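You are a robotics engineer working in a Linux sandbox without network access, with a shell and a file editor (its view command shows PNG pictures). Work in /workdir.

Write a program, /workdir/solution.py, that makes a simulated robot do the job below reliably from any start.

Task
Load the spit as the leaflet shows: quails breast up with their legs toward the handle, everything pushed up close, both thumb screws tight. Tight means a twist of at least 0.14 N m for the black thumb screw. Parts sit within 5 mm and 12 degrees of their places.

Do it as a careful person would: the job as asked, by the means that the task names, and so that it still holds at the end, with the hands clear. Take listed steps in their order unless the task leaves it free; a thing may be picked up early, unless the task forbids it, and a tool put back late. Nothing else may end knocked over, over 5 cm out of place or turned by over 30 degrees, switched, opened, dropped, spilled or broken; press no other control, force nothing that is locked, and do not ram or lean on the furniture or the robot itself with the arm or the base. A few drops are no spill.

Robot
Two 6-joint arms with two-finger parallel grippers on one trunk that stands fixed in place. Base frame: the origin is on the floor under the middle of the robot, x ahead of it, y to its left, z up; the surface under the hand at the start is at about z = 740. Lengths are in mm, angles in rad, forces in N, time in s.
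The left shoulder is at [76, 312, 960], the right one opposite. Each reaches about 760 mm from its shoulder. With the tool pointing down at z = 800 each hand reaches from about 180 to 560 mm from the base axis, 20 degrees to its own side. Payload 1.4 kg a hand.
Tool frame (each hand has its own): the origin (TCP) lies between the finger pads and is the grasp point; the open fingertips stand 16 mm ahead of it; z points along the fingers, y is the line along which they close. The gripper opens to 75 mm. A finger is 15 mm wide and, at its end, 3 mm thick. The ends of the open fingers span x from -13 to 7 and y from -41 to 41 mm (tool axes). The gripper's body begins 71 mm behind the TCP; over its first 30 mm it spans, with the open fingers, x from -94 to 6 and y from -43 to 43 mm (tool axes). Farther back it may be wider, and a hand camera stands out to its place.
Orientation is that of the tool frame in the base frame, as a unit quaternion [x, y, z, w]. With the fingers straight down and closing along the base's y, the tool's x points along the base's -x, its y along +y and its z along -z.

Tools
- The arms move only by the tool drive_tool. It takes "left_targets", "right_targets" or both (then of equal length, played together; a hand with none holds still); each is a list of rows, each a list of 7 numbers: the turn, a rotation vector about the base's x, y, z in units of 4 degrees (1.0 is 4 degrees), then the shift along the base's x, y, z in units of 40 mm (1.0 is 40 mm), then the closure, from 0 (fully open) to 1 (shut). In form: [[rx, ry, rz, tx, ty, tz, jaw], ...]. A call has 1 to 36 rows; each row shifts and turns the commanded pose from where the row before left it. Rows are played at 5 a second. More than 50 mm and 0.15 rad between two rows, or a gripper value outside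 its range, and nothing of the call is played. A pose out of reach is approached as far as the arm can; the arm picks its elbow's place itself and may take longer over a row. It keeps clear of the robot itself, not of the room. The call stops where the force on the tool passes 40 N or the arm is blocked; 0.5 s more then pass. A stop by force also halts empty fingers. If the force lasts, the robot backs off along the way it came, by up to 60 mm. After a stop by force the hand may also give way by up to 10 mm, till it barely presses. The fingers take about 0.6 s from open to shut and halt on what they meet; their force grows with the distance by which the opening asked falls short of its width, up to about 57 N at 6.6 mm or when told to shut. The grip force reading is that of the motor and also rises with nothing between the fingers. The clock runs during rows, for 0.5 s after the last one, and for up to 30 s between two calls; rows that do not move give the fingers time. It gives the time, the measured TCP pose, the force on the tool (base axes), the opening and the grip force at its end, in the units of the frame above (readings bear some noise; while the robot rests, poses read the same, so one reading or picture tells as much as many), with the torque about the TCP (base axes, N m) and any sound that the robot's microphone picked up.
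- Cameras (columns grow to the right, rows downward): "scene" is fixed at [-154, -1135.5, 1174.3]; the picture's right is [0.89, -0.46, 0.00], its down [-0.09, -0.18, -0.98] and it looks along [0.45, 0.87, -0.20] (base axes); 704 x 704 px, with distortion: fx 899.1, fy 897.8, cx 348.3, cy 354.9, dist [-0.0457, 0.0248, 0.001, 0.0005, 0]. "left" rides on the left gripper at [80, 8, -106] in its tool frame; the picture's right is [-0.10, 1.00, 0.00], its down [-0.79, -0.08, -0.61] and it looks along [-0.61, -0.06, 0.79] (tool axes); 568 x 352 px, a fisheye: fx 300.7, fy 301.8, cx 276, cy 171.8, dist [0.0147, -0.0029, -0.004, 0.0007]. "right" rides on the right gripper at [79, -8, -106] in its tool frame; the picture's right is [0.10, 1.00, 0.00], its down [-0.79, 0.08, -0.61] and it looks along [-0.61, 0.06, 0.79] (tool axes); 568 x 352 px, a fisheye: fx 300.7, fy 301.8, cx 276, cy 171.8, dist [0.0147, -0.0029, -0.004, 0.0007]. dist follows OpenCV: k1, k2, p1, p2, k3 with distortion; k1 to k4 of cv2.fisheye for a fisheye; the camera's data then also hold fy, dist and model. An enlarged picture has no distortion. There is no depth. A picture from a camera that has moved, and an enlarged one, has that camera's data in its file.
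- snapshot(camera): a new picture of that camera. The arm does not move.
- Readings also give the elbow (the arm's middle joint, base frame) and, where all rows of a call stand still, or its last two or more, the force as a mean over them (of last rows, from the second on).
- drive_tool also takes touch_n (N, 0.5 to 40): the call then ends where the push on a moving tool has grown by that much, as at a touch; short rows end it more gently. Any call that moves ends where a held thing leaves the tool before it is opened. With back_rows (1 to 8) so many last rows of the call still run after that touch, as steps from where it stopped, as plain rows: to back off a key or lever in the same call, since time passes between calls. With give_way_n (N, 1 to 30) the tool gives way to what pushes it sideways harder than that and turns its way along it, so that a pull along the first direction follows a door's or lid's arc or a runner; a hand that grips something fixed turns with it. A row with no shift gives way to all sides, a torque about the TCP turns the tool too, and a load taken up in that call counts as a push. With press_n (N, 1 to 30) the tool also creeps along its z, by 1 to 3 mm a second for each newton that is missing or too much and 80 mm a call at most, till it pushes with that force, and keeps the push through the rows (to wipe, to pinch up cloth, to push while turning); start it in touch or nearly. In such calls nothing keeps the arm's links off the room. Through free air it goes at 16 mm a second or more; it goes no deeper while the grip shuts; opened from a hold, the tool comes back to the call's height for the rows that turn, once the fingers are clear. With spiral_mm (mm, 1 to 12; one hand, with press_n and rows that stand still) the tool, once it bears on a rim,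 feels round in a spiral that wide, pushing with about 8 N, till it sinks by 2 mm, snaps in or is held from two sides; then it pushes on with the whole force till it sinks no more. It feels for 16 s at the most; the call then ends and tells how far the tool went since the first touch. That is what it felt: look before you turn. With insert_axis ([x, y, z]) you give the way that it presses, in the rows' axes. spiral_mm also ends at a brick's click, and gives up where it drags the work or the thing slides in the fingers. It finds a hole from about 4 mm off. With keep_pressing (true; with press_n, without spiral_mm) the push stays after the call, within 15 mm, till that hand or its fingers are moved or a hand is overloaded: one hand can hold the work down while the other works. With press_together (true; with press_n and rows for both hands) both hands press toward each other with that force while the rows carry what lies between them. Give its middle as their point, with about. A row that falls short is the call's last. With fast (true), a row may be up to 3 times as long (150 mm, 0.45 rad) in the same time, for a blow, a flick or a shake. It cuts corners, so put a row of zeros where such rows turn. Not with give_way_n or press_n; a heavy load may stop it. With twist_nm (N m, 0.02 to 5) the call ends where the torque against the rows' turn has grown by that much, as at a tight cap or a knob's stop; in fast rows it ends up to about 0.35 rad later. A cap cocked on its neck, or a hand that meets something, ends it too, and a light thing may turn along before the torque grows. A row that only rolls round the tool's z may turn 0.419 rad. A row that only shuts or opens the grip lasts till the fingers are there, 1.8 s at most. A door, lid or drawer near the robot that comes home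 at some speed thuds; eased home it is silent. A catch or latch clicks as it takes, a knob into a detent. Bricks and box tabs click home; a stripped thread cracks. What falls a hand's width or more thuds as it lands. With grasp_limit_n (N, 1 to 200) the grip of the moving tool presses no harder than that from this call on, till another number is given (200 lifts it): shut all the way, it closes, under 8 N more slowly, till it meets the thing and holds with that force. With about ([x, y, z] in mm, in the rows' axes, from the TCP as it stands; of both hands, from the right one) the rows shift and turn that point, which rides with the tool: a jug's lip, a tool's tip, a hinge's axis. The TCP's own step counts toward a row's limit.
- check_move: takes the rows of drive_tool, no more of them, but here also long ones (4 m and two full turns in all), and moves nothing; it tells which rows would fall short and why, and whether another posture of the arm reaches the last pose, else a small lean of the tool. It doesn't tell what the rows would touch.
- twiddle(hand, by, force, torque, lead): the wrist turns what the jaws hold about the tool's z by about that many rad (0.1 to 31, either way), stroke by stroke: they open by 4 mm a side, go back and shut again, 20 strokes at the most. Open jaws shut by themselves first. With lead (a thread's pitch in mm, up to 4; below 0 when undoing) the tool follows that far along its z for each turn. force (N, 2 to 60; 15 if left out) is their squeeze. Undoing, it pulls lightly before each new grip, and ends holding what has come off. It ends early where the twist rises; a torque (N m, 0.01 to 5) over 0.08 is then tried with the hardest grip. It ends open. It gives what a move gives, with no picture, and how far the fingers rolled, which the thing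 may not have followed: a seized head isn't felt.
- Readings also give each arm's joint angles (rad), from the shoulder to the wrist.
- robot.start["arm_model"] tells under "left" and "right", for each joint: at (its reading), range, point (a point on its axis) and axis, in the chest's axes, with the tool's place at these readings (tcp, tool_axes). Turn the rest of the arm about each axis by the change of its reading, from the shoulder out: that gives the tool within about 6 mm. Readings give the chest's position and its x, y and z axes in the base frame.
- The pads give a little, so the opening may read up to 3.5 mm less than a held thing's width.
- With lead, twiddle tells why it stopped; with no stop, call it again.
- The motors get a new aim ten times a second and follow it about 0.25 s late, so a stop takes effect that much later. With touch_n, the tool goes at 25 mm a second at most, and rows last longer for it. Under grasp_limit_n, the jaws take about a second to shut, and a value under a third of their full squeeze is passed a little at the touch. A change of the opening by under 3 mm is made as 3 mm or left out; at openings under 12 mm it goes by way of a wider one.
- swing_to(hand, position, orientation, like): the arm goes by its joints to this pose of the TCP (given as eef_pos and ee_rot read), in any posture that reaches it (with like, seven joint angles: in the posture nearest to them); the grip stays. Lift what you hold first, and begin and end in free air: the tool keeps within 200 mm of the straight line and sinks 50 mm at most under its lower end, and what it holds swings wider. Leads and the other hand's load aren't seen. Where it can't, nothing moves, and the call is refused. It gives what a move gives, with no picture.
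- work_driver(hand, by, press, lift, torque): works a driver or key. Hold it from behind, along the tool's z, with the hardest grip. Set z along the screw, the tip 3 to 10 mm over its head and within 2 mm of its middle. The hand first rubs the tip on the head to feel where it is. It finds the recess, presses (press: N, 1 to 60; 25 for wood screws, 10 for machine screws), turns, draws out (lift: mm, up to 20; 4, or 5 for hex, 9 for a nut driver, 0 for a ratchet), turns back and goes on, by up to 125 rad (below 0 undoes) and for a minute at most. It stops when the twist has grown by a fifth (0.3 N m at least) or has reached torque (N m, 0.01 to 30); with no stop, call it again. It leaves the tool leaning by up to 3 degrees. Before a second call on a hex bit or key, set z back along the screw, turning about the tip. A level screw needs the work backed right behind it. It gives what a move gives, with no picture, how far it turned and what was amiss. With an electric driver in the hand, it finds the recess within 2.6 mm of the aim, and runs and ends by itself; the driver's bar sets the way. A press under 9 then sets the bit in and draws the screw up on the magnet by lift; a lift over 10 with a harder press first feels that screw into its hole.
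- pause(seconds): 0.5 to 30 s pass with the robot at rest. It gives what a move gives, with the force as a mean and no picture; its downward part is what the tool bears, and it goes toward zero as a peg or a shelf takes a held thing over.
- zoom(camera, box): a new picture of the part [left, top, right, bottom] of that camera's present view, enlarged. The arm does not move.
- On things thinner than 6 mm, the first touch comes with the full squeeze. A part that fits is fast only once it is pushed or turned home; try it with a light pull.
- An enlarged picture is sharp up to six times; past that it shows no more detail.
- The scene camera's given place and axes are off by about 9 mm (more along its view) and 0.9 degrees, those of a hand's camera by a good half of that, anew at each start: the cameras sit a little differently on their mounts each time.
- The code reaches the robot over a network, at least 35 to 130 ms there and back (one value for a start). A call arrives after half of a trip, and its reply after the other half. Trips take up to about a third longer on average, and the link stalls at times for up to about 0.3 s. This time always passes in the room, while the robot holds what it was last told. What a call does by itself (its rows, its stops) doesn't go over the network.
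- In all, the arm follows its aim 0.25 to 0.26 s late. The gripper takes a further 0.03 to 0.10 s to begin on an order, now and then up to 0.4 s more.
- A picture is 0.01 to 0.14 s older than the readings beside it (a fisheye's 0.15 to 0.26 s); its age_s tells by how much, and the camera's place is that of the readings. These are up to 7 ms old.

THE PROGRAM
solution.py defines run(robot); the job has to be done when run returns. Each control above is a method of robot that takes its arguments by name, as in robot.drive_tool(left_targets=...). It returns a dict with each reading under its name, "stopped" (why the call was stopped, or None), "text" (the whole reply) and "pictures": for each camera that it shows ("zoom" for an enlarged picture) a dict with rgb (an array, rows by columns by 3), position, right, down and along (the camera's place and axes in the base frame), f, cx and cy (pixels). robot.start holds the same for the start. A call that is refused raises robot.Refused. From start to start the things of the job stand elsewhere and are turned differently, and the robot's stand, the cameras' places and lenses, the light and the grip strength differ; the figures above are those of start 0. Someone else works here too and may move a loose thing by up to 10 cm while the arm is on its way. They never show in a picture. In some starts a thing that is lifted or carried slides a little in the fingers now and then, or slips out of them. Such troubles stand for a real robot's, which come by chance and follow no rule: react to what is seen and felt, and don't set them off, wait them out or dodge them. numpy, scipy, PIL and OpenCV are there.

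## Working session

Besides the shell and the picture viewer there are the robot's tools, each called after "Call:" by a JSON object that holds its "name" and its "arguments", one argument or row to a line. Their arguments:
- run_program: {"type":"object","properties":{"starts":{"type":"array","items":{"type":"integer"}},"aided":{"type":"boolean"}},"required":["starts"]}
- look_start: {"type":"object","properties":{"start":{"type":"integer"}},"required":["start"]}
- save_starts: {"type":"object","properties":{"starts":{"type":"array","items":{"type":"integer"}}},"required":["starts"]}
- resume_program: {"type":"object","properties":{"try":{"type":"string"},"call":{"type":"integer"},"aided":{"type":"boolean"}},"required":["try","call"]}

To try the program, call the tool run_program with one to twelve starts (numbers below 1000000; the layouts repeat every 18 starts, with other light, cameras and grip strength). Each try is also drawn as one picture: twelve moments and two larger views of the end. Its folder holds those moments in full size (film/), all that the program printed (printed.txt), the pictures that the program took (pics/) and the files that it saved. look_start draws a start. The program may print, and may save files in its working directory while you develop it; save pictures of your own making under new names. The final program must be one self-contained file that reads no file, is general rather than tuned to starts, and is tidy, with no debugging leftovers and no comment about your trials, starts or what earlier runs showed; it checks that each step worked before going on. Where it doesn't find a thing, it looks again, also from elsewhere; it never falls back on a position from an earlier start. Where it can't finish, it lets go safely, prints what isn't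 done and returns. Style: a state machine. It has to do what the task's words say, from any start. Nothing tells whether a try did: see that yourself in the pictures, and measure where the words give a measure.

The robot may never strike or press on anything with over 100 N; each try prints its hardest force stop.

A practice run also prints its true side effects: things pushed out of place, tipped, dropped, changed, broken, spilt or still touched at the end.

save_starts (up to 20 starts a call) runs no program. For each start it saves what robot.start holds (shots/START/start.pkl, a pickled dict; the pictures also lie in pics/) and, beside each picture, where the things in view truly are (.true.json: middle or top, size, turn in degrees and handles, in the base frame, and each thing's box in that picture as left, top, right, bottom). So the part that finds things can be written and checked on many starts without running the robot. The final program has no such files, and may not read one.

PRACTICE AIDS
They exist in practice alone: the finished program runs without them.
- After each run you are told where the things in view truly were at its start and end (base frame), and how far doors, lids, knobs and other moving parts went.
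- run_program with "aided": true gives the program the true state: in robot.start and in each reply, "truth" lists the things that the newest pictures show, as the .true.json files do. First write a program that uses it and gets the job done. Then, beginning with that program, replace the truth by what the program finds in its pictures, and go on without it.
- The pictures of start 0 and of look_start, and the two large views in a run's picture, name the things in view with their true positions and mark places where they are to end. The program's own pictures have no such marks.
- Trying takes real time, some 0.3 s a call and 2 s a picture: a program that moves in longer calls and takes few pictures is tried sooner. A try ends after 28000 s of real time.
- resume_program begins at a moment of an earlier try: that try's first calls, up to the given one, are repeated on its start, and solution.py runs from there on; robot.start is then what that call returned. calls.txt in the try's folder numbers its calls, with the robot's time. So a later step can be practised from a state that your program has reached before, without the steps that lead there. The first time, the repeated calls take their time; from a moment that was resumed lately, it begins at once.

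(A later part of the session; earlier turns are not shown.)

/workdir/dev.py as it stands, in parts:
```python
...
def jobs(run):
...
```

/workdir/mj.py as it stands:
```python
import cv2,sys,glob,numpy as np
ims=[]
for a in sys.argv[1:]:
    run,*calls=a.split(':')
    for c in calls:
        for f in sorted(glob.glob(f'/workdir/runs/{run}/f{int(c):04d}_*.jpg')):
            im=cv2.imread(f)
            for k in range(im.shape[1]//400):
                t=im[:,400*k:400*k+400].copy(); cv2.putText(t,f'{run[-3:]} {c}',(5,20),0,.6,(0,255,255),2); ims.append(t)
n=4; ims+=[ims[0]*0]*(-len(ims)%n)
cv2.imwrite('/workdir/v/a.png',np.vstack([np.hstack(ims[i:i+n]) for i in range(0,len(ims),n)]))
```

```bash
cd /workdir && cat src/e_fit.py src/j_scan.py
```

```text
# ---------------------------------------------------------------------------
# Fitting shapes to the edges in pictures
# ---------------------------------------------------------------------------
def sample(image, pixels):
    flat = np.asarray(pixels, np.float32).reshape(-1, pixels.shape[-2], 2)
    return cv2.remap(image, flat, None, cv2.INTER_LINEAR, borderMode=cv2.BORDER_REPLICATE).reshape(
        pixels.shape[:-1] + image.shape[2:])


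def edges_in_view(shape, T, view):
    """The visible edge points: places, pixels and the edges' normals in the picture."""
    points, tangents = shape.outline(apply(inverse(T), view.eye))
    points = apply(T, points)
    pixels = view.project(points)
    along = view.project(points + 0.5 * tangents @ T[:3, :3].T) - pixels
    keep = view.shows(pixels, 4) & (norm(along) > 0.12 * view.scale(T[:3, 3]))
    for thing in view.screens:
        keep[keep] = ~thing.hides(points[keep], view.eye)
    return points[keep], pixels[keep], unit(along[keep])[:, ::-1] * [1, -1]


def edge_offsets(view, pixels, normals, span):
    """For each pixel, how far along its normal the likeliest edge lies, and how clear that edge is."""
    blur = max(0.9, span / 7)
    steps = np.arange(-np.ceil(span / blur * 1.5), np.ceil(span / blur * 1.5) + 1) * blur / 1.5
    slopes = sample(view.slopes(blur), pixels[:, None] + steps[:, None] * normals[:, None]).reshape(
        len(pixels), len(steps), 2, 3)
    across = norm(np.einsum("nskc,nk->nsc", slopes, normals))
    aslant = norm(np.einsum("nskc,nk->nsc", slopes, normals[:, ::-1] * [1, -1]))
    strength = np.maximum(across - 1.5 * aslant, 0)
    before, here, after = across[:, :-2], across[:, 1:-1], across[:, 2:]
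    clear = (strength ** 2 / (strength ** 2 + FAINT_EDGE ** 2))[:, 1:-1] * ((here > before) & (here >= after))
    best = (clear * (strength[:, 1:-1] + 1e-6) ** 0.25 * np.exp(-(steps[1:-1] / span) ** 2 * 1.5)).argmax(1)
    before, here, after, clear = (a[np.arange(len(best)), best] for a in (before, here, after, clear))
    finer = np.clip((after - before) / np.maximum(4 * here - 2 * before - 2 * after, 1e-9), -0.5, 0.5)
    return steps[best + 1] + finer * blur / 1.5, clear


FAINT_EDGE = 0.012


def fit(shape, T, views, spread, spans=(3, 2.5, 1.8, 1.2, 0.8), view_slack=0.9):
    """Pose near T at which the shape's edges match the views, and the share of its edges that were found.

    spread is how far the pose may stray: turns about and shifts along the shape's axes."""
    first = T
    shifts = np.zeros((len(views), 2))
    found = 0.0
    for span in spans:
        size = 6 + shifts.size
        weights = np.r_[np.asarray(spread, float) ** -2, np.full(shifts.size, view_slack ** -2)]
        matrix = np.diag(weights)
        slope = -weights * np.r_[difference(inverse(first) @ T, np.eye(4)), shifts.ravel()]
        lines = []
        for i, view in enumerate(views):
            points, pixels, normals = edges_in_view(shape, T, view)
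            if len(points) < 8:
                continue
            scale = view.scale(T[:3, 3])
            offsets, clear = edge_offsets(view, pixels + shifts[i] * scale, normals, max(span * scale, 2.0))
            moved = np.stack([((view.project(points + axis) - pixels) * normals).sum(1) for axis in T[:3, :3].T], 1)
            rows = np.zeros((len(points), size))
            rows[:, :3], rows[:, 3:6] = np.cross(apply(inverse(T), points), moved) / scale, moved / scale
            rows[:, 6 + 2 * i:8 + 2 * i] = normals
            lines.append(np.c_[rows, offsets / scale, clear, np.full(len(points), max(0.35 * span, 0.8 / scale))])
        if not lines:
            return T, 0.0
        lines = np.concatenate(lines)
        rows, offsets, clear, noise = lines[:, :size], *lines[:, size:].T
        step = np.zeros(size)
        for _ in range(4):
            agree = clear / (1 + ((offsets - rows @ step) / noise) ** 2) ** 2
            weighted = rows.T * agree / (3 * noise) ** 2
            step = np.linalg.solve(matrix + weighted @ rows, slope + weighted @ offsets)
        T = T @ pose(turn(step[:3]), step[3:6])
        shifts += step[6:].reshape(-1, 2)
        found = np.mean(clear * (np.abs(offsets - rows @ step) < 1.5 * noise))
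    return T, found


@functools.lru_cache(maxsize=14)
def edge_maps(view, shrink):
    """For eight edge directions, how near each pixel of the shrunk picture is to such an edge, less the clutter."""
    blind = view.blind[::shrink, ::shrink]
    slopes = view.slopes(0.9 * shrink)[::shrink, ::shrink].reshape(*blind.shape, 2, 3)
    channel = (slopes ** 2).sum(2).argmax(2)
    slope = np.take_along_axis(slopes, channel[..., None, None], 3)[..., 0]
    strength, angle = cv2.cartToPolar(slope[..., 0], slope[..., 1])
    pixels = np.stack(np.meshgrid(*map(np.arange, blind.shape[::-1])), -1)
    way = np.dstack([np.cos(angle), np.sin(angle)])
    crest = (strength >= sample(strength, pixels + way)) & (strength >= sample(strength, pixels - way))
    faint = max(FAINT_EDGE * 1.3, 3.5 * float(np.median(strength)))
    clear = (crest & ~blind) * strength ** 2 / (strength ** 2 + faint ** 2)
    maps = []
    for k in range(8):
        near = clear * cv2.pow(np.cos(angle - k * np.pi / 8), 14)
        near = cv2.GaussianBlur(cv2.dilate(near, np.ones((3, 3), np.uint8)), (0, 0), 0.8)
        maps.append(np.pad(100 * (near - 0.7 * cv2.blur(near, (31, 31))), 1).round().astype(np.int8))
    return np.array(maps)


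def grid(reach, step=2.0):
    """Shifts that fill a box with the given half sizes."""
    axes = [np.arange(-(r // step), r // step + 1) * step for r in reach]
    return np.stack(np.meshgrid(*axes), -1).reshape(-1, 3)


def match(shape, T, shifts, views):
    """How well the shape's edges match the views at T, for each of the shifts."""
    total, weight = np.zeros(len(shifts)), 1e-9
    for view in views:
        _, pixels, normals = edges_in_view(shape, T, view)
        if len(pixels) < 8:
            continue
        every = len(pixels) // 90 + 1
        shrink = max(1, int(view.scale(T[:3, 3]) / 1.2))
        maps = edge_maps(view, shrink)
        moves = np.rint((view.project(T[:3, 3] + shifts) - view.project(T[:3, 3])) / shrink).clip(-999, 999).astype(int)
        _, first, back = np.unique(moves @ [1, 2048], return_index=True, return_inverse=True)
        spots, moves = np.rint(pixels[::every] / shrink).astype(np.int32) + 1, moves[first].astype(np.int32)
        bins = np.rint(np.arctan2(normals[::every, 1], normals[::every, 0]) * 8 / np.pi).astype(int) % 8
        _, height, width = maps.shape
        rows = (spots[:, 1:] + moves[:, 1]).clip(0, height - 1) + (bins[:, None] * height).astype(np.int32)
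        scores = maps.take(rows * width + (spots[:, :1] + moves[:, 0]).clip(0, width - 1))
        total += scores.sum(0, dtype=np.int32)[back] * (0.01 * len(pixels) / len(spots))
        weight += len(pixels)
    return total / weight


def search(shape, guesses, shifts, views, spread, best_of=3, **options):
    """The best fit among the guesses, each tried with all the shifts."""
    tried = []
    for T in guesses:
        scores = match(shape, T, shifts, views) - 0.001 * norm(shifts)
        tried.append((scores.max(), shifted(T, shifts[scores.argmax()])))
    tried.sort(key=lambda entry: -entry[0])
    return max((fit(shape, T, views, spread, **options) for _, T in tried[:best_of]), key=lambda result: result[1])


# ---------------------------------------------------------------------------
# Finding things: a map of the table made from many wide views
# ---------------------------------------------------------------------------
class Map:
    """The table from above. tint: brightness, red against green and green against blue, all against the table's."""
    STEP, CORNER, SIZE = 2.0, np.array([180.0, -720.0]), (350, 720)

    def __init__(self, views, border=None):
        self.views = views
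        self.places = self.CORNER + self.STEP * np.stack(np.indices(self.SIZE), -1)
        points = np.dstack([self.places, np.full(self.SIZE, TABLE + 8)])
        layers = np.full((*self.SIZE, 4, len(views)), 255, np.uint8)
        for k, view in enumerate(views):
            near = norm(points - view.eye) < 600
            pixels = np.full((*self.SIZE, 2), -1.0)
            pixels[near] = view.project(points[near])
            edges = norm(view.slopes(1.0))
            edges = cv2.GaussianBlur(np.clip(edges - 2.5 * np.median(edges), 0, 0.08), (0, 0), 2.5)
            shown = view.shows(pixels)
            layers[shown, :, k] = sample(np.dstack([view.rgb, 2500 * edges]), pixels)[shown].round()
        layers.sort(kind="stable")
        count = (layers[..., 3:, :] < 255).sum(-1, keepdims=True)
        known = count[..., 0, 0] >= 2
        middle = np.take_along_axis(layers, np.maximum(count - 1, 0) // 2, -1)[..., 0].astype(np.float32)
        colour = np.log(middle[..., :3] + 25)
        central = known & (np.abs(self.places - (480, 0)) < (120, 500)).all(-1)
        colour -= np.median(colour[central if border is None else known], axis=0)
        self.tint = colour @ np.array([[1 / 3, 1, 0], [1 / 3, -1, 1], [1 / 3, 0, -1]]) * known[..., None]
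        self.edges = np.minimum(middle[..., 3] / 100, 1) * known
        self.border = self.table_border(known) if border is None else border
        self.open = self.footprint([self.border[:, 0]], 12)
        self.edges *= cv2.erode(self.open, np.ones((25, 25), np.uint8), borderValue=0)

    def table_border(self, known):
        plain = known & (self.edges < 0.2) & (self.tint[..., 1:].sum(-1) < 0.27) & (self.tint[..., 0] > -0.55)
        labels = cv2.connectedComponents(cv2.erode(plain.astype(np.uint8), np.ones((7, 7), np.uint8)))[1]
        return cv2.convexHull(self.places[labels == np.bincount(labels[labels > 0]).argmax()].astype(np.float32))

    def footprint(self, outlines, grow=0.0, corner=CORNER, size=SIZE, filled=True):
        mask = np.zeros(size, np.uint8)
        for outline in outlines:
            hull = cv2.convexHull(np.rint((outline[:, 1::-1] - corner[::-1]) / self.STEP).astype(np.int32))
            cv2.fillConvexPoly(mask, hull, int(filled))
            cv2.polylines(mask, [hull], True, 1, 1 + int(2 * grow / self.STEP))
        return mask.astype(np.float32)

    def likeness(self, tint, spread):
        """Where the map has about a tint, near edges."""
        return np.exp(-0.5 * norm((self.tint - tint) / spread) ** 2) * np.minimum(8 * cv2.blur(self.edges, (21, 21)), 1)

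    def strike_out(self, thing):
        """Takes a thing out of the search; of one that parts may lie on, only its edge."""
        if thing.name == "leaflet":
            self.open *= 1 - self.footprint([apply(thing.T, [(-210, 0, 0), (210, 0, 0), (290, 400, 0), (-290, 400, 0)])], 10)
        elif thing.name in ("stand", "holder", "tray"):
            self.edges *= 1 - self.footprint([apply(thing.T, thing.shape.pieces[0])], 9, filled=False)
        elif thing.low[2] < TABLE + 25:
            self.open *= 1 - self.footprint([apply(thing.T, piece) for piece in thing.shape.pieces], 8)

    def spots(self, score, pieces, yaws, contrast=1.0, least=0.1, apart=30):
        """Yields level poses at which the pieces cover much of a score and their surroundings little, best first."""
        half = int((max(norm(piece[:, :2]).max() for piece in pieces) + 14) / self.STEP)
        window = np.full(2, -half * self.STEP), (2 * half + 1,) * 2
        best, which = np.zeros(self.SIZE, np.float32), np.zeros(self.SIZE)
        for yaw in yaws:
            inner, outer = (self.footprint([piece @ turn(yaw * EZ).T for piece in pieces], grow, *window) for grow in (0, 12))
            kernel = inner / inner.sum() - contrast * (outer - inner) / (outer - inner).sum()
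            response = cv2.filter2D(score.astype(np.float32), -1, kernel, borderType=cv2.BORDER_CONSTANT)
            best, which = np.maximum(best, response), np.where(response > best, yaw, which)
        while (best * self.open).max() > least:
            peak = np.unravel_index((best * self.open).argmax(), self.SIZE)
            best[norm(self.places - self.places[peak]) < apart] = 0
            yield pose(turn(which[peak] * EZ), np.r_[self.places[peak], TABLE])

    def spots_of(self, name):
        """Yields the likely places of a part that has a colour of its own; without a name, of anything with edges."""
        if name in ("quail", "handle"):
            return self.spots(self.likeness(*TINTS[name]), kind_of(name).shape.pieces, HALF_CIRCLE[::5], 0.7, 0.12, 40)
        score, contrast = (self.likeness(*TINTS[name]), 0.7) if name else (self.edges * self.open, 0.4)
        return self.spots(score, upright(lathe([(0, 12)])), [0.0], contrast, 0.12, 22)

    def views_at(self, point, count):
        """The nearest views that show a point."""
        return sorted((view for view in self.views if view.shows(view.project(point[None]), 12)[0]),
                      key=lambda view: norm(view.eye - point))[:count]


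TINTS = {"stand": ((-0.69, -0.21, 0.02), (0.25, 0.08, 0.08)), "holder": ((0, -0.43, -0.25), (0.3, 0.15, 0.12)),
         "bearing": ((-0.3, 0.16, 0.56), (0.35, 0.12, 0.2)), "handle": ((-0.34, 0.26, 0.21), (0.25, 0.09, 0.09)),
         "quail": ((0.1, 0.1, 0.035), (0.2, 0.035, 0.04)), "screw": ((-0.9, 0, 0), (0.35, 0.09, 0.09))}
HALF_CIRCLE = np.arange(60) * np.pi / 60
TO_THE_RIGHT = np.arange(-12, 13) * 0.04 - np.pi / 2


def find_stand(chart):
    for spot in chart.spots(chart.likeness(*TINTS["stand"]), STAND.pieces[:1], TO_THE_RIGHT[9:16]):
        T, found = search(STAND, swung(shifted(spot, ROD_HEIGHT * EZ), EZ, np.arange(-3, 4) * 0.04), grid([30, 14, 16]),
                          chart.views_at(spot[:3, 3], 10), (0.02, 0.02, 0.05, 8, 8, 8), spans=(5, 4, 3, 2))
        if found > 0.35:
            return T
    raise Missing("the stand is not seen")


def find_furniture(chart, rod):
    """The leaflet, the holder and the tray, as far as they are in view."""
    brightness = cv2.blur(chart.tint[..., 0], (5, 15))
    brightening = np.clip((np.roll(brightness, -11, 0) - np.roll(brightness, 11, 0)) / 0.25, 0, 1) * chart.edges
    things = []
    for name, shape, height, score, pieces, yaws in (
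            ("leaflet", LEAFLET, 0, brightening * (chart.places[..., 0] > rod.place[0] - 40),
             [block((-210, -1, 0), (210, 1, 0)).reshape(-1, 3)], TO_THE_RIGHT),
            ("holder", HOLDER, 9, chart.likeness(*TINTS["holder"]), HOLDER.pieces, HALF_CIRCLE),
            ("tray", TRAY, 7, chart.edges, TRAY.pieces[1:], HALF_CIRCLE)):
        for spot in itertools.islice(chart.spots(score * chart.open, pieces, yaws, 0.2, 0.5), 1):
            T, _ = search(shape, swung(shifted(spot, height * EZ), EZ, (0, -0.025, 0.025)), grid([12, 12, 0]),
                          chart.views_at(spot[:3, 3], 14), (0.005, 0.005, 0.04, 8, 8, 1.5), 1, spans=(5, 4, 3, 2))
            things.append(Thing(name, shape, T))
            chart.strike_out(things[-1])
    return things


def levelling(points):
    """The move of the frame that brings points, which lie on the table, to the table's height."""
    middle = np.mean(points, 0)
    rows, heights = np.c_[np.ones(len(points)), (points - middle)[:, :2]], points[:, 2] - TABLE
    plane = np.array([np.median(heights), 0, 0])
    for scale in (6, 3, 2, 2):
        weighted = rows.T / (1 + ((heights - rows @ plane) / scale) ** 2) ** 2
        plane = np.linalg.solve(weighted @ rows + np.diag([0, 1, 1]) / 0.012 ** 2, weighted @ heights)
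    return shifted(turned(np.eye(4), np.array([-plane[2], plane[1], 0]), middle), -plane[0] * EZ)


FORKS = ["end fork", "double fork"]
PARTS = collections.Counter({"quail": 3, "handle": 1, "bearing": 1, "screw": 2, "end fork": 2, "double fork": 2})


class Finder(Hands):
    """Finding the spit and its parts."""

    def __init__(self, robot):
        super().__init__(robot)
        self.rod = self.length = None

    def move_frame(self, move, views=()):
        for view in views:
            view.T = move @ view.T
        for thing in self.world.things[1:]:
            thing.put(move @ thing.T)
        for arm in self.arms:
            arm.base = move @ arm.base

    def look_round(self):
        """Calibrates the arms and finds the stand; returns the views."""
        self.world, self.rod = World(), None
        for arm in self.arms:
            arm.regain_aim()
        shots = survey(self.arms)
        calibrate(self.arms, shots)
        views = [shot[3] for shot in shots]
        T = find_stand(Map(views))
        self.rod = Thing("rod", ROD, T)
        self.world.things += [Thing("stand", STAND, T), self.rod]
        self.move_frame(levelling(apply(T, [-ROD_HEIGHT * EZ])), views)
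        return views

    def level(self):
        """Sets the frame level with the table that the parts lie on."""
        feet = [thing.place - (kind_of(thing.name).rests[0][2, 3] + 4 * (thing.name == "quail")) * EZ
                for thing in self.world.named(*PARTS)]
        self.move_frame(levelling(np.array(feet + [self.rod.place - ROD_HEIGHT * EZ])))

    def look_again(self):
        """Looks over the whole table for the parts that are not where they were thought to be."""
        for arm in self.arms:
            self.use(arm, FULL_OPENING)
        for arm in self.arms:
            self.world.travel(arm, SURVEY_JOINTS[0])
        self.take_stock(self.chart_table([shot[3] for shot in survey(self.arms)]))

    def look_near(self, place):
        """Looks round a place for the parts that are not where they were thought to be."""
        arm, point, views = self.nearest_arm(place), np.r_[place[:2], TABLE + 15], []
        self.use(arm, FULL_OPENING)
        for _ in range(5):
            self.world.travel(arm, self.world.viewpoint(arm, point, (), [unit(point - view.eye) for view in views], 240))
            views.append(arm.snapshot())
        chart = self.chart(views, self.world.border)
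        chart.open *= norm(chart.places - place[:2]) < 170
        self.take_stock(chart, trusting=True)

    def chart(self, views, border=None):
        tall = [thing for thing in self.world.things[1:] if thing.high[2] > TABLE + 75 and thing.name != "leaflet"]
        for view in views:
            view.cover(tall, TABLE + 25)
        return Map(views, border)

    def chart_table(self, views):
        """Maps the whole table and places the furniture on it."""
        chart, world = self.chart(views), self.world
        world.border = chart.border
        world.things = [thing for thing in world.things if thing.name not in ("leaflet", "holder", "tray")]
        world.things += find_furniture(chart, self.rod)
        return chart

    def take_stock(self, chart, trusting=False):
        """Forgets the parts that have gone from their places, and finds those that are lacking.

        If trusting, a clear fit to the map's views will do for a part with a colour of its own.
        Any other find is checked from close by."""
        world, doubtful = self.world, []
        for thing in self.on_table():
            near = world.screen(chart.views_at(thing.place, 7), thing.place, 50, [thing])
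            if len(near) > 3 and locate(thing.name, [thing.T], grid([4, 4, 0]), near, lying(thing.name))[1] < 0.28:
                world.things.remove(thing)
        for thing in world.things[1:]:
            chart.strike_out(thing)
        for name in ("quail", "handle", "bearing", "screw", None):
            for spot in itertools.islice(chart.spots_of(name), PARTS[name] + 2 if name else 12):
                names = [lacking for lacking in self.lacking() if name in (lacking, None)]
                near = chart.views_at(spot[:3, 3], 7)
                if names and len(near) > 2:
                    found, thing = self.identify(spot[:3, 3], names, near)
                    if found > 0.45:
                        chart.strike_out(thing)
                    if trusting and name and found > 0.48 + 0.06 * (name == "screw"):
                        world.things.append(thing)
                    else:
                        doubtful.append((found + 0.1 * bool(name), thing.place if found > 0.4 else spot[:3, 3]))
        tried = []
        for _, place in sorted(doubtful, key=lambda entry: -entry[0]):
            place, names = np.r_[place[:2], TABLE], self.lacking()
            known = tried + [thing.place for thing in self.on_table()]
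            if names and len(tried) < 3 + 2 * len(names) + len(known) * trusting and \
                    all(norm((place - other)[:2]) > 24 for other in known):
                tried.append(place)
                names = sorted(set(names + FORKS * any(name in FORKS for name in names)))
                with contextlib.suppress(Trouble):
                    found, thing = self.identify(place, names, self.close_views(place + 16 * EZ, 150, 3))
                    if found > kind_of(thing.name).sure + 0.06 * (thing.name in FORKS):
                        world.things.append(thing)

    def on_table(self):
        return [thing for thing in self.world.named(*PARTS) if thing.low[2] < TABLE + 25]

    def lacking(self):
        return list(PARTS - collections.Counter(thing.name for thing in self.world.things))

    def identify(self, spot, names, views):
        """The named part that fits best near a spot and is not known yet, after the share of its edges found."""
        fits = []
        for name in names:
            found, T = fit_at_spot(name, spot, self.world.screen(views, spot, 70), name in self.upset)
            thing = Thing(name, kind_of(name).shape, T)
            new = all(norm(thing.place - other.place) > 15 for other in self.on_table())
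            fits.append((found * (new and self.world.gap([thing], enough=1.0) > -8), thing))
        return max(fits, key=lambda entry: entry[0])

    def measure_rod(self):
        stand, = self.world.named("stand")
        ends = []
        for arm, shape, s, size, reach in ((self.arms[0], COLLAR, 0, 110, [8, 8, 6]),
                                           (self.arms[1], ROD_END, ROD_LENGTH, 130, [26, 14, 8])):
            guess = self.rod.T @ pose(None, s * EX)
            views = self.close_views(apply(guess, (-15 if s else 10, 0, 0)), size, 3, [self.rod], arm)
            T, found = search(shape, [guess], grid(reach), views, (0.02, 0.01, 0.03, 8, 8, 8))
            if found < 0.35:
                raise Trouble("the rod is not seen clearly")
            ends.append(T[:3, 3])
        along = unit(ends[1] - ends[0])
        self.length = norm(ends[1] - ends[0])
        self.rod.put(pose(axes_from(np.cross(EZ, along), np.cross(along, np.cross(EZ, along))), ends[0]))
        stand.put(self.rod.T)
```

```bash
cd /workdir && grep -n "TROUBLE" runs/047_start3/log.txt | cut -c1-150 | head -9; ./L 047 3 330 480 190 | grep -v "CHECK\|rod_error" | cut -c1-170 | head -50
```

```text
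62: 248 TROUBLE Trouble the fingers did not get hold of the double fork ['clear', 'transfer', 'lift', 'take', 'failure']
87: 322 TROUBLE Missing the bearing has slipped out of the right hand ['mount', 'thread', 'go', 'travel', 'followed', 'follow']
91: 336 TROUBLE Missing the bearing is not where it was ['_run_module_as_main', '_run_code', '<module>', 'recover', 'observe']
102: 379 TROUBLE Missing the bearing is not where it was ['_run_module_as_main', '_run_code', '<module>', 'fetch', 'transfer', 'observe']
106: 397 TROUBLE Trouble the fingers do not touch the bearing ['<module>', 'fetch', 'transfer', 'drag', 'failure']
117: 428 TROUBLE Trouble the fingers do not touch the bearing ['<module>', 'fetch', 'transfer', 'drag', 'failure']
130: 469 TROUBLE Missing the bearing is not where it was ['_run_module_as_main', '_run_code', '<module>', 'fetch', 'transfer', 'observe']
134: 486 TROUBLE Trouble the fingers do not touch the bearing ['<module>', 'fetch', 'transfer', 'drag', 'failure']
147: 528 TROUBLE Missing the bearing is not where it was ['_run_module_as_main', '_run_code', '<module>', 'fetch', 'transfer', 'observe']
 336   observe bearing 0.06 [463.2 100.3 753.2] y113.1 r[-0.2 0.1 7.1] d[3.5 -6.4 -1.8] TRUE [532, 35, 755] y-105 t180
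 336 TROUBLE Missing the bearing is not where it was ['_run_module_as_main', '_run_code', '<module>', 'recover', 'observe']
 352 STATE clear bearing
 352 STATE fetch bearing
 358   observe bearing 0.88 [527.6 33.9 756.4] y75.6 r[2.0 -0.3 -0.1] d[-0.5 0.2 1.4] TRUE [532, 35, 755] y-105 t180
 358   best_mount inf bearing [527.6 33.9 755.6]
 368   slide right 11.1/13.0 r[0.2 -0.1 0.0] d[0.5 1.2 -0.1] 0.0
 372   dragged bearing right [517.9 37.0 780.7] x[-15.0 -55.1 -4.6] z[51.8 -12.3 -21.3] [-83.1 34.5 0.0] [443.2 66.5 755.6]
 379   observe bearing 0.11 [447.4 55.2 762.4] y76.6 r[-2.3 -0.2 1.0] d[-9.9 -6.8 6.8] TRUE [532, 35, 755] y-105 t180
 379 TROUBLE Missing the bearing is not where it was ['_run_module_as_main', '_run_code', '<module>', 'fetch', 'transfer', 'observe']
 385   observe bearing 0.87 [526.9 34.4 756.1] y75.6 r[0.5 -0.1 0.0] d[0.3 0.8 0.5] TRUE [532, 35, 755] y-105 t180
 385   best_mount inf bearing [526.9 34.4 755.4]
 397   slide right 11.9/13.0 r[0.1 -0.1 -0.1] d[0.1 0.9 0.1] 0.0
 397 TROUBLE Trouble the fingers do not touch the bearing ['<module>', 'fetch', 'transfer', 'drag', 'failure']
 397 STATE recover bearing
 409   observe bearing 0.89 [527.4 32.5 753.9] y74.5 r[-1.5 0.4 -1.1] d[-1.7 -1.0 -1.6] TRUE [531, 34, 755] y-105 t180
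 410 STATE clear bearing
 410 STATE fetch bearing
 416   observe bearing 0.75 [526.8 33.2 754.9] y73.6 r[1.9 -0.0 -0.9] d[0.4 0.7 0.4] TRUE [531, 34, 755] y-105 t180
 416   best_mount inf bearing [526.8 33.2 755.0]
 428   slide left 11.8/13.0 r[0.0 -0.1 -0.2] d[0.9 -1.0 -0.1] 0.0
 428 TROUBLE Trouble the fingers do not touch the bearing ['<module>', 'fetch', 'transfer', 'drag', 'failure']
 428 STATE recover bearing
 440   observe bearing 0.86 [527.0 31.5 754.6] y74.5 r[1.0 -0.4 0.9] d[-1.5 -0.6 -0.4] TRUE [532, 34, 755] y-106 t180
 441 STATE clear bearing
 441 STATE fetch bearing
 447   observe bearing 0.88 [526.3 32.8 755.7] y74.6 r[-0.8 0.2 0.1] d[1.0 1.0 0.9] TRUE [532, 34, 755] y-106 t180
 447   best_mount inf bearing [526.3 32.8 755.3]
 458   slide right 11.0/13.0 r[0.8 -0.6 -0.0] d[0.3 1.5 0.3] 0.0
 462   dragged bearing right [516.9 33.5 782.8] x[5.2 -56.4 8.5] z[48.8 -0.0 -30.0] [-83.1 34.5 0.0] [439.2 62.0 755.3]
 469   observe bearing 0.12 [445.5 52.4 762.4] y75.5 r[-0.8 0.0 0.9] d[-7.6 -8.5 7.2] TRUE [531, 34, 755] y-106 t180
 469 TROUBLE Missing the bearing is not where it was ['_run_module_as_main', '_run_code', '<module>', 'fetch', 'transfer', 'observe']
 475   observe bearing 0.72 [526.5 33.0 757.5] y74.1 r[-0.7 -0.6 -0.5] d[0.2 -0.1 2.2] TRUE [531, 34, 755] y-106 t180
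 475   best_mount inf bearing [526.5 33.0 756.0]
```

```bash
cd /workdir && ./L 047 3 480 760 190 | grep "slide\|dragged\|transfer\|took\|TROUBLE Tr" | cut -c1-150 | head -40; python3 mj.py 047_start3:358:385; ls runs/047_start3 | grep -c . ; ls runs/047_start3 | grep -v "^f[0-9]"
```

```text
 486   slide right 12.0/13.0 r[0.3 -0.1 -0.1] d[-0.1 1.3 -0.2] 0.0
 486 TROUBLE Trouble the fingers do not touch the bearing ['<module>', 'fetch', 'transfer', 'drag', 'failure']
 517   slide right 11.5/13.0 r[0.2 -0.3 0.0] d[0.9 0.7 0.0] 0.0
 521   dragged bearing right [516.7 30.0 783.5] x[4.8 -55.1 -14.8] z[47.3 12.1 -30.0] [-83.1 34.5 0.0] [435.6 58.7 755.1]
 528 TROUBLE Missing the bearing is not where it was ['_run_module_as_main', '_run_code', '<module>', 'fetch', 'transfer', 'observe']
 545   slide left 11.7/13.0 r[-0.1 -0.4 -0.3] d[0.5 -1.5 0.2] 0.0
 545 TROUBLE Trouble the fingers do not touch the bearing ['<module>', 'fetch', 'transfer', 'drag', 'failure']
 573   slide left 10.8/13.0 r[-0.4 -0.4 -0.0] d[1.8 -1.4 0.8] 0.0
 577   dragged bearing left [515.7 33.6 784.1] x[-15.0 -49.6 -24.4] z[48.8 -0.0 -30.0] [-83.1 34.5 0.0] [430.3 77.0 754.8]
 584 TROUBLE Missing the bearing is not where it was ['_run_module_as_main', '_run_code', '<module>', 'fetch', 'transfer', 'observe']
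 601   slide left 11.2/13.0 r[-0.2 -0.2 -0.1] d[0.3 -0.9 -0.1] 0.0
 605   dragged bearing left [515.1 33.5 784.6] x[-15.0 -49.6 -24.4] z[48.8 -0.0 -30.0] [-83.1 34.5 0.0] [430.6 75.9 755.4]
 612 TROUBLE Missing the bearing is not where it was ['_run_module_as_main', '_run_code', '<module>', 'fetch', 'transfer', 'observe']
 628   slide left 11.6/13.0 r[-0.3 -0.4 -0.0] d[1.2 -0.8 0.1] 0.0
 628 TROUBLE Trouble the fingers do not touch the bearing ['<module>', 'fetch', 'transfer', 'drag', 'failure']
 658   slide right 11.8/13.0 r[-0.2 -0.3 0.0] d[0.5 0.5 0.1] 0.0
 658 TROUBLE Trouble the fingers do not touch the bearing ['<module>', 'fetch', 'transfer', 'drag', 'failure']
 688   slide left 10.5/13.0 r[-0.3 -0.4 -0.1] d[0.8 -2.1 -0.0] 0.0
 692   dragged bearing left [513.1 33.7 784.4] x[-15.0 49.6 -24.4] z[48.8 0.0 -30.0] [-83.1 34.5 0.0] [430.5 75.3 755.1]
 699 TROUBLE Missing the bearing is not where it was ['_run_module_as_main', '_run_code', '<module>', 'fetch', 'transfer', 'observe']
 705   transfer right c3.5 [-1.4 12.8 15.4] x[-56.5 -6.2 -7.5] z[9.8 -35.9 -43.6] to [470.0 -235.0 755.0] x[57.3 0.0 0.0] z[0.0 -40.5 40.5] 0.3s
 715   took right bearing 29.1 [-1.4 12.8 15.4] x[-56.5 -6.2 -7.5] z[9.8 -35.9 -43.6]
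 722   slide right 6.6/9.0 r[0.1 0.1 -0.0] d[0.6 0.1 0.0] 29.1
 739   took right bearing 23.7 [0.0 19.2 13.9] x[0.0 -29.5 49.1] z[0.0 -49.1 -29.5]
 755   slide right 31.4/32.0 r[-0.1 0.4 -0.1] d[-1.3 -0.0 -1.2] 23.7
 756   slide right 16.5/17.0 r[-0.0 0.3 -0.0] d[-1.2 0.0 -1.6] 23.7
 760   slide right 236.8/236.0 r[0.7 -0.3 -0.2] d[2.2 0.0 -0.6] 23.7
365
calls.txt
film.png
lag.txt
log.txt
printed.txt
solution.py
```

View /workdir/v/a.png

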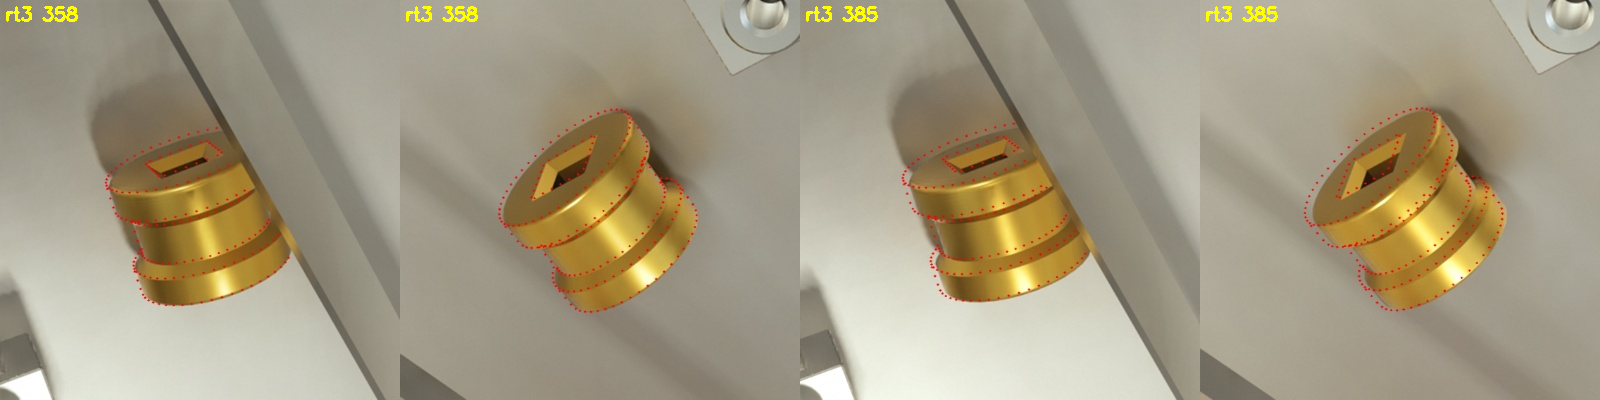

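```bash
cd /workdir && for f in $(grep -l dragged runs/*/log.txt); do echo $f; grep -A1 -B1 "dragged" $f | grep -v "^--" | cut -c1-150 | sed 's/r\[[^]]*\] d\[[^]]*\]//' | head -9; done | grep -v 047_start3 | head -60
```

```text
runs/045_start11/log.txt
 128   slide left 8.1/11.0  0.0
 132   dragged double fork left [539.7 234.8 772.6] x[17.4 -51.3 -18.7] z[47.5 23.9 -21.3] [-90.0 0.9 0.0] [456.9 240.4 750.9]
 132 CHECK clear (138s) call 132 t 236.6
runs/045_start17/log.txt
 353   slide left 10.6/11.0  0.0
 357   dragged end fork left [594.5 -1.6 781.7] x[15.0 55.1 4.6] z[51.8 -12.3 -21.3] [-90.0 -0.5 0.0] [510.7 8.3 751.4]
 357 CHECK clear (89s) call 357 t 620.5
 375   slide right 9.2/11.0  0.0
 379   dragged handle right [636.5 -191.9 777.2] x[-50.1 25.9 9.9] z[21.1 48.8 -21.3] [-32.1 -84.1 0.0] [600.0 -226.3 754.1]
 379 CHECK clear (92s) call 379 t 682.2
 549   slide left 7.9/11.0  0.0
 553   dragged end fork left [595.9 -1.0 780.6] x[7.4 55.1 -13.8] z[51.8 -12.3 -21.3] [-90.0 -0.5 0.0] [520.0 -2.1 749.3]
 553 CHECK clear (78s) call 553 t 1028.2
runs/045_start4/log.txt
 947   slide right -6.9/11.0  0.0
 951   dragged screw right [578.6 -35.2 779.5] x[-20.7 47.3 24.8] z[18.0 31.2 -44.6] [-41.5 -43.4 0.0] [536.7 -75.5 751.2]
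 958   observe screw 0.06 [530.3 -71.5 749.1] y-23.9  TRUE [594, -43, 752] y-129 t90
runs/046_start1/log.txt
 277   slide left 7.3/11.0  0.0
 281   dragged end fork left [334.1 35.4 781.9] x[-6.6 56.4 -7.5] z[43.0 0.0 -37.8] [-32.2 -13.7 0.0] [308.5 26.6 754.3]
 281 CHECK clear (61s) call 281 t 488.1
runs/046_start12/log.txt
 223   slide left 10.0/11.0  0.0
 227   dragged double fork left [620.0 13.5 774.6] x[-15.0 49.6 -24.4] z[48.8 0.0 -30.0] [-35.0 -0.0 -0.0] [598.7 18.3 750.1]
 227 CHECK clear (69s) call 227 t 414.9
runs/046_start13/log.txt
 126   slide left 11.7/11.0  0.0
 130   dragged double fork left [591.4 131.1 765.1] x[4.8 55.1 -14.8] z[47.3 -12.1 -30.0] [-82.7 35.5 0.0] [534.1 177.8 751.3]
 130 CHECK clear (113s) call 130 t 235.4
 374   slide left 13.4/11.0  0.0
 378   dragged end fork left [595.3 131.6 764.9] x[4.8 55.1 -14.8] z[47.3 -12.1 -30.0] [-35.0 0.2 0.0] [591.8 150.0 751.1]
 378 CHECK clear (111s) call 378 t 723.2
 393   slide left 11.2/11.0  0.0
 397   dragged end fork left [579.6 145.2 780.1] x[-5.2 56.4 -8.5] z[48.8 0.0 -30.0] [-35.0 0.2 0.0] [554.4 146.5 747.2]
 397 CHECK clear (94s) call 397 t 777.1
runs/046_start17/log.txt
 132   slide left 8.5/11.0  0.0
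 136   dragged end fork left [591.8 -2.9 780.4] x[3.7 56.4 9.2] z[53.2 0.0 -21.3] [-90.0 -0.0 0.0] [511.4 3.4 749.8]
 136 CHECK clear (97s) call 136 t 238.6
 149   slide right 10.1/11.0  0.0
 153   dragged handle right [630.7 -192.6 779.3] x[-50.1 25.9 9.9] z[21.1 48.8 -21.3] [-32.6 -83.9 0.0] [594.7 -225.0 756.6]
 153 CHECK clear (108s) call 153 t 303.6
 396   slide left 7.8/11.0  0.0
 400   dragged end fork left [585.8 -1.1 781.7] x[7.4 55.1 -13.8] z[51.8 -12.3 -21.3] [-90.0 -0.0 0.0] [498.7 3.7 750.4]
 400 CHECK clear (108s) call 400 t 803.6
runs/046_start9/log.txt
 127   slide right 12.2/11.0  0.0
 131   dragged double fork right [549.8 2.8 761.5] x[13.3 -51.5 -21.4] z[42.8 23.5 -30.0] [-62.6 -64.7 0.0] [516.3 -40.7 747.1]
 131 CHECK clear (134s) call 131 t 246.6
runs/047_start27/log.txt
 433   slide left 10.6/13.0  0.5
 437   dragged double fork left [574.7 5.9 778.5] x[-54.1 0.0 -18.9] z[17.4 -21.9 -50.0] [-4.3 59.8 -0.0] [572.4 54.1 750.1]
 444   observe double fork 0.80 [574.4 53.8 750.8] y30.3  TRUE [578, 53, 751] y-150 t0
 368   slide right 11.1/13.0  0.0
 372   dragged bearing right [517.9 37.0 780.7] x[-15.0 -55.1 -4.6] z[51.8 -12.3 -21.3] [-83.1 34.5 0.0] [443.2 66.5 755.6]
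 379   observe bearing 0.11 [447.4 55.2 762.4] y76.6  TRUE [532, 35, 755] y-105 t180
 458   slide right 11.0/13.0  0.0
 462   dragged bearing right [516.9 33.5 782.8] x[5.2 -56.4 8.5] z[48.8 -0.0 -30.0] [-83.1 34.5 0.0] [439.2 62.0 755.3]
 469   observe bearing 0.12 [445.5 52.4 762.4] y75.5  TRUE [531, 34, 755] y-106 t180
```

```bash
cd /workdir && grep -n "STATE set_screw\|boss is not" runs/047_start3/log.txt; ./L 047 3 1740 1990 190 | grep "slide\|boss \[\|boss \| azimuth\|TROUBLE\|sunk\|check_hold\|STATE" | grep -v find_boss | sed 's/r\[[^]]*\] d\[[^]]*\]//' | cut -c1-130 | head -70
```

```text
803:1819 STATE set_screw screw
827:1886 TROUBLE Trouble the end fork's boss is not seen ['<module>', 'set_screw', '<genexpr>', 'insert', 'find_boss']
843:1928 STATE set_screw screw
1751   check_hold handle 0.66 [631.1 -358.2 769.5] y170.4  TRUE [635, -359, 769] y170 t1
1752 STATE mount handle
1756   check_hold handle 0.70 [535.7 -263.7 815.8] y-89.3  TRUE [540, -262, 815] y-90 t1
1761   slide right 34.2/32.0  26.2
1763   slide right 37.5/37.5  26.2
1763 STATE advance handle
1768   slide right 3.3/6.0  26.2
1771 STATE inspect handle
1779 STATE review screw
1800 STATE fetch screw
1818   check_hold screw 0.58 [350.9 158.9 775.8] y41.2  TRUE [367, 170, 775] y131 t90
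1819 STATE set_screw screw
1819   azimuth (np.float64(0.2704068925889184), np.float64(-0.7853981633974483))
1828   boss [534.8 202.6 839.3] tip [532.2 204.9 857.2] tool [524.9 213.1 893.8]
1829   check_hold screw 0.81 [533.3 205.2 891.3] y-93.1  TRUE [539, 206, 878] y-149 t0
1840   slide left 3.2/8.5  23.5
1842   check_hold screw 0.83 [536.2 202.4 873.7] y32.5  TRUE [542, 203, 860] y-149 t0
1842   boss [535.4 204.2 840.4] tip [536.4 202.5 839.7] tool [527.5 210.4 876.3]
1854   slide left 2.1/8.5  23.5
1856   check_hold screw 0.85 [538.5 205.1 874.8] y13.7  TRUE [544, 206, 861] y-149 t1
1856   boss [534.1 206.4 842.2] tip [538.8 205.2 840.8] tool [529.5 213.3 877.3]
1864   slide left 3.6/8.5  23.5
1866   check_hold screw 0.81 [539.0 202.0 874.2] y27.7  TRUE [544, 203, 860] y-149 t1
1866   boss [534.8 206.5 842.5] tip [539.3 202.1 840.2] tool [529.9 210.4 876.7]
1879   slide left 4.8/8.5  23.5
1884   slide left 1.6/4.3  23.5
1886   check_hold screw 0.76 [538.8 202.2 872.5] y-45.6  TRUE [544, 204, 859] y-150 t1
1887 STATE recover screw
1896   slide left 14.7/19.0  23.4
1910 STATE clear screw
1910 STATE fetch screw
1927   check_hold screw 0.80 [349.6 159.7 775.3] y42.8  TRUE [366, 172, 774] y133 t90
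1928 STATE set_screw screw
1928   azimuth (np.float64(0.23389376144465515), np.float64(-0.5890486225480862))
1937   boss [535.0 204.1 839.5] tip [531.5 204.9 854.4] tool [523.9 209.7 895.5]
1938   check_hold screw 0.87 [532.1 204.7 888.4] y-148.0  TRUE [538, 205, 875] y-139 t1
1950   slide left 6.1/8.5  23.4
1955   slide left 1.5/2.9  23.4
1957   check_hold screw 0.88 [535.1 205.3 869.5] y-159.6  TRUE [541, 205, 857] y-139 t0
1957   boss [533.8 206.1 839.9] tip [535.0 205.2 835.6] tool [526.5 210.3 876.7]
1961 STATE turn_screw screw
1971   sunk 3.5 [535.1 202.3 869.4] x[-0.8 0.7 -57.3] z[-47.7 31.8 1.0] [535.0 202.4 817.9] x[0.1 -57.3 -0.1] z[0.1 -0.1 57.3] TRU
```

```bash
cd /workdir && ./L 047 6 90 330 190 | grep -v "CHECK\|rod_error" | sed 's/r\[[^]]*\] d\[[^]]*\]//' | cut -c1-150 | head -34; echo; grep -B3 -A8 "no clear way" runs/047_start10/log.txt | grep -v "identify\|fit_at_spot\|CHECK" | sed 's/r\[[^]]*\] d\[[^]]*\]//' | cut -c1-190
```

```text
  91 STATE find_parts bearing
 139 STATE gauge bearing
 150 TROUBLE Trouble the rod is not seen clearly ['_run_module_as_main', '_run_code', '<module>', 'gauge', 'measure_rod']
 151 STATE recover bearing
 151 STATE gauge bearing
 160 TROUBLE Trouble the rod is not seen clearly ['_run_module_as_main', '_run_code', '<module>', 'gauge', 'measure_rod']
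 161 STATE recover bearing
 161 STATE gauge bearing
 180   rod [484.5 289.4 820.0] x[0.3 -57.3 -0.0] z[0.0 -0.0 57.3] 445.5539111278956
 181 STATE clear bearing
 181 STATE fetch bearing
 188   observe bearing 0.89 [402.4 223.5 755.9] y90.3  TRUE [408, 223, 755] y90 t0
 188   best_mount inf bearing [402.4 223.5 755.4]
 188   transfer left c0.4 [-0.0 0.4 7.3] x[0.0 54.2 -18.6] z[0.1 -18.6 -54.2] to [400.0 -60.0 755.0] x[57.3 0.0 0.0] z[0.0 0.0 57.3] 0.1s
 192   take bearing 0.88 [402.0 224.0 754.9] y91.5  TRUE [408, 223, 755] y90 t0
 195   took left bearing 23.9 [-0.0 0.4 7.3] x[0.0 54.2 -18.6] z[0.1 -18.6 -54.2]
 199   settle miss 14.0  put_down
 202   slide left -13.6/9.0  23.1
 202   let_go bearing [349.9 -85.5 -44.4] x[0.4 57.3 0.2] z[-0.2 -0.2 57.3]
 212   observe bearing 0.89 [401.3 -61.7 755.6] y0.1  TRUE [405, -61, 755] y0 t0
 212   best_mount 0.3 bearing [401.3 -61.7 755.2]
 216   take bearing 0.95 [401.5 -61.7 755.0] y0.2  TRUE [405, -61, 755] y0 t0
 219   took right bearing 23.7 [0.0 -13.9 19.2] x[0.0 -49.1 -29.5] z[0.0 29.5 -49.1]
 222   check_hold bearing 0.93 [399.0 -64.2 772.5] y0.5  TRUE [402, -65, 771] y0 t1
 223 STATE mount bearing
 227   check_hold bearing 0.82 [484.7 -177.7 816.3] y-89.2  TRUE [486, -178, 816] y-90 t4
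 233   slide right 32.2/32.0  23.7
 234   slide right 16.4/17.0  23.7
 234 STATE advance bearing
 237   slide right 211.5/212.0  23.7
 237   let_go bearing [202.7 0.4 -0.9] x[57.3 0.3 -0.0] z[0.0 0.0 57.3]
 240 STATE push bearing
 240   best_reach left [18.7 -13.7 18.9] x[-0.0 -49.1 -29.5] z[-12.5 28.7 -48.0] from 211 to 3 goal 3 0.3s
 255   slide left 202.7/207.7  0.8

 157   transfer left c2.6 [4.3 3.1 13.1] x[51.7 -5.8 -24.1] z[-24.8 -12.0 -50.2] to [365.0 10.0 753.7] x[48.1 27.8 14.2] z[-12.3 -7.1 55.5] 0.3s
 161   take screw 0.82 [591.4 219.6 751.3] y-154.5  TRUE [580, 213, 753] y116 t90
 169   took left screw 23.6 [4.3 3.1 13.1] x[51.7 -5.8 -24.1] z[-24.8 -12.0 -50.2]
 170 TROUBLE Trouble no clear way for the left arm ['clear', 'transfer', 'put_down', 'go', 'travel', 'route']
 170 STATE recover bearing
 179   slide left 17.1/19.0  23.6
 179   let_go screw [18.3 51.3 -67.6] x[24.8 -51.7 0.6] z[0.6 0.9 57.3]
 192   observe screw 0.63 [589.5 214.6 752.0] y-155.1  TRUE [578, 211, 753] y-64 t90
 193 STATE clear bearing
 199   observe screw 0.74 [588.1 216.8 750.9] y-154.9  TRUE [578, 211, 753] y-64 t90
```

```bash
cd /workdir && ./L 047 6 195 205 190; cat LG; ./LG 047 6 196 202 | head -30; cat dev.py | head -40; cat > t42.py <<'E'
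from dev import *
J=jobs('047_start6'); k=[c for c in J if c<=181][-1]; job,st=J[k]
for t in job.world.things: print(t.name,t.place)
E
timeout 100 python3 t42.py
```

```text
 195   took left bearing 23.9 [-0.0 0.4 7.3] x[0.0 54.2 -18.6] z[0.1 -18.6 -54.2]
 199   settle miss 14.0 r[-0.4 -0.1 0.3] d[0.5 -1.3 13.9] put_down
 202   slide left -13.6/9.0 r[-0.2 -0.2 -0.1] d[0.8 -0.9 0.0] 23.1
 202   let_go bearing [349.9 -85.5 -44.4] x[0.4 57.3 0.2] z[-0.2 -0.2 57.3]
#!/bin/bash
awk -v a=$3 -v b=$4 '$1>=a && $1<=b' /workdir/runs/$1_start$2/lag.txt | python3 -c "
import sys,numpy as np
f=lambda r:' '.join('%5.0f'%x for x in r*1e3)
print('call'.ljust(14),'wanted'.ljust(37),'moved'.ljust(37),'aim-motors')
for l in sys.stdin:
    w=l.split(); b,m,a,way,g,q,st=np.array(w[5:47],float).reshape(7,6)
    print(w[0],w[47][:8].ljust(8),f(g-q+m-b),'|',f(m-b),'|',f(a-m))
"
call           wanted                                moved                                 aim-motors
196 glide       -0   -68   -21    87    -0    -0 |    -2   -65   -21    78     2     0 |   -12   -32   -17    26    10     9
197 travel     566   483  -888   503  -336  -997 |   564   478  -883   515  -340  -979 |     6    29     7   -32   -14    -4
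198 glide        2    29    12   -54     7   -17 |     2     2     0   -12     5    -7 |     6    55    23   -74    18   -25
199 settle       0    33     0   -31     0   -13 |     0     3     0   -14     0    -5 |     6    71    23   -60    18   -30
200 slide        0    24    12   -28     2    -5 |     0     0     2    -2     0     0 |     6    75    32   -71    20   -32
201 slide       -0     7    -1     3     2    -6 |     0     2    -7     7     0    -7 |     6    60    -1    -3    21   -26
202 slide       -0     4     5    -3     2     4 |     0     0     2    -1     2     3 |     6    62    28   -43    19     3
import os; os.environ.setdefault('OMP_NUM_THREADS','1')
from lib import *
import pickle,mont,sys,time
np.set_printoptions(precision=1,suppress=True,linewidth=220)
def V(d):
    v=View.__new__(View); v.__dict__.update(d); v._slopes={}; v.maps={}; return v
def tri(eyes,rays):
    A=np.eye(3)-rays[:,:,None]*rays[:,None,:]
    p=np.linalg.solve(A.sum(0),(A@eyes[...,None]).sum(0))[:,0]
    return p,norm((A@(p-eyes)[...,None])[...,0])
def load(run): return pickle.load(open(f'/workdir/runs/{run}/out.pkl','rb'))
def ip(u): return tuple(int(round(x)) for x in u)
class Fake: pass
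def arms_of(D):
    rb=Fake(); rb.start=D['start']; arms=[Arm(rb,'left',1),Arm(rb,'right',-1)]
    for a in arms: a.calibration=D['cal'][a.name]
    return arms
def draw(v,items,scale=1):
    im=cv2.resize(v.rgb[...,::-1],None,fx=scale,fy=scale,interpolation=cv2.INTER_CUBIC)
    for shape,T in items:
        p,u,n=edges_in_view(shape,T,v)
        for a in u: cv2.circle(im,ip((a+.5)*scale*8-4),8,(0,0,255),-1,cv2.LINE_AA,3)
    return im
def flat(p,yaw): return pose(turn([0,0,yaw]),p)
def yawof(T): return np.degrees(np.arctan2(T[1,0],T[0,0]))
def fit_each(shape,T,vs,spread):
    """fit per view shifts by moving each camera sideways"""
    out=[]
    for v in vs:
        Ti,f=fit(shape,T,[v],[1e-3]*3+[6,6,6],spans=(6,6,4,2.5,1.5,1,.8),view_slack=.01)
        d=Ti[:3,3]-T[:3,3]; ray=unit(T[:3,3]-v.eye); out.append(((d-ray*(d@ray)),d@ray,f))
    return out
def edge_score(shape,T,vs):
    tot=0;n=0
    for v in vs:
        Ti,_=fit(shape,T,[v],[.01]*3+[2,2,2],spans=(1.5,.8,.6),view_slack=.01)
        p,u,nn=edges_in_view(shape,Ti,v); s=v.scale(T[:3,3]); o,c=edge_offsets(v,u,nn,1.0*s)
        tot+=(c*np.exp(-(o/s/.35)**2)).sum(); n+=len(o)
    return tot/n
def tune(make,p,sets,step=.5,rounds=2):
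robot [0. 0. 0.]
stand [484.5 289.4 820. ]
rod [484.5 289.4 820. ]
leaflet [565.8 -14.4 742. ]
holder [283.2 364.  748.1]
tray [ 304.3 -214.2  746.1]
quail [ 302.2 -216.7  765.4]
quail [ 310.3 -342.8  764.4]
quail [295.2 -90.8 765.7]
handle [ 426.3 -166.2  753.6]
bearing [402.6 223.  753.8]
screw [451.6  81.8 752.9]
screw [374.  404.4 752.4]
double fork [316.4 101.1 754. ]
end fork [343.1 246.1 752.5]
end fork [558.8 386.9 749.9]
double fork [462.9 -19.4 751.1]
```

```bash
cd /workdir && python3 mj.py 047_start6:212:216; grep "TRUE" runs/047_start6/log.txt | grep "double\|handle\|screw" | awk '{print}' | sed 's/r\[[^]]*\] d\[[^]]*\]//; s/x\[.*z\[[^]]*\]//' | cut -c1-130 | awk 'NR%3==0' | head -20
```

```text
  91   identify 7 [378.0 406.0] 1 0.69 screw [374.2 404.3 754.0]  TRUE [391, 414, 753] y-47 t90
  91   identify 7 [330.0 -34.0] 2 0.47 double fork [332.3 -66.8 749.8]  TRUE [468, -19, 751] y-84 t0
  91   identify 7 [354.0 -340.0] 2 0.46 double fork [349.8 -342.1 748.1]  TRUE [468, -19, 751] y-84 t0
 101   identify 3 [487.4 302.0] 2 0.35 double fork [491.2 302.6 743.3]  TRUE [321, 102, 751] y150 t0
 119   fit_at_spot double fork 0.41 [339.2 246.6 754.8] y171.6  TRUE [321, 102, 751] y150 t0
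 138   identify 3 [463.2 -19.7] 2 0.75 double fork [463.1 -19.4 751.0]  TRUE [468, -19, 751] y-84 t0
```

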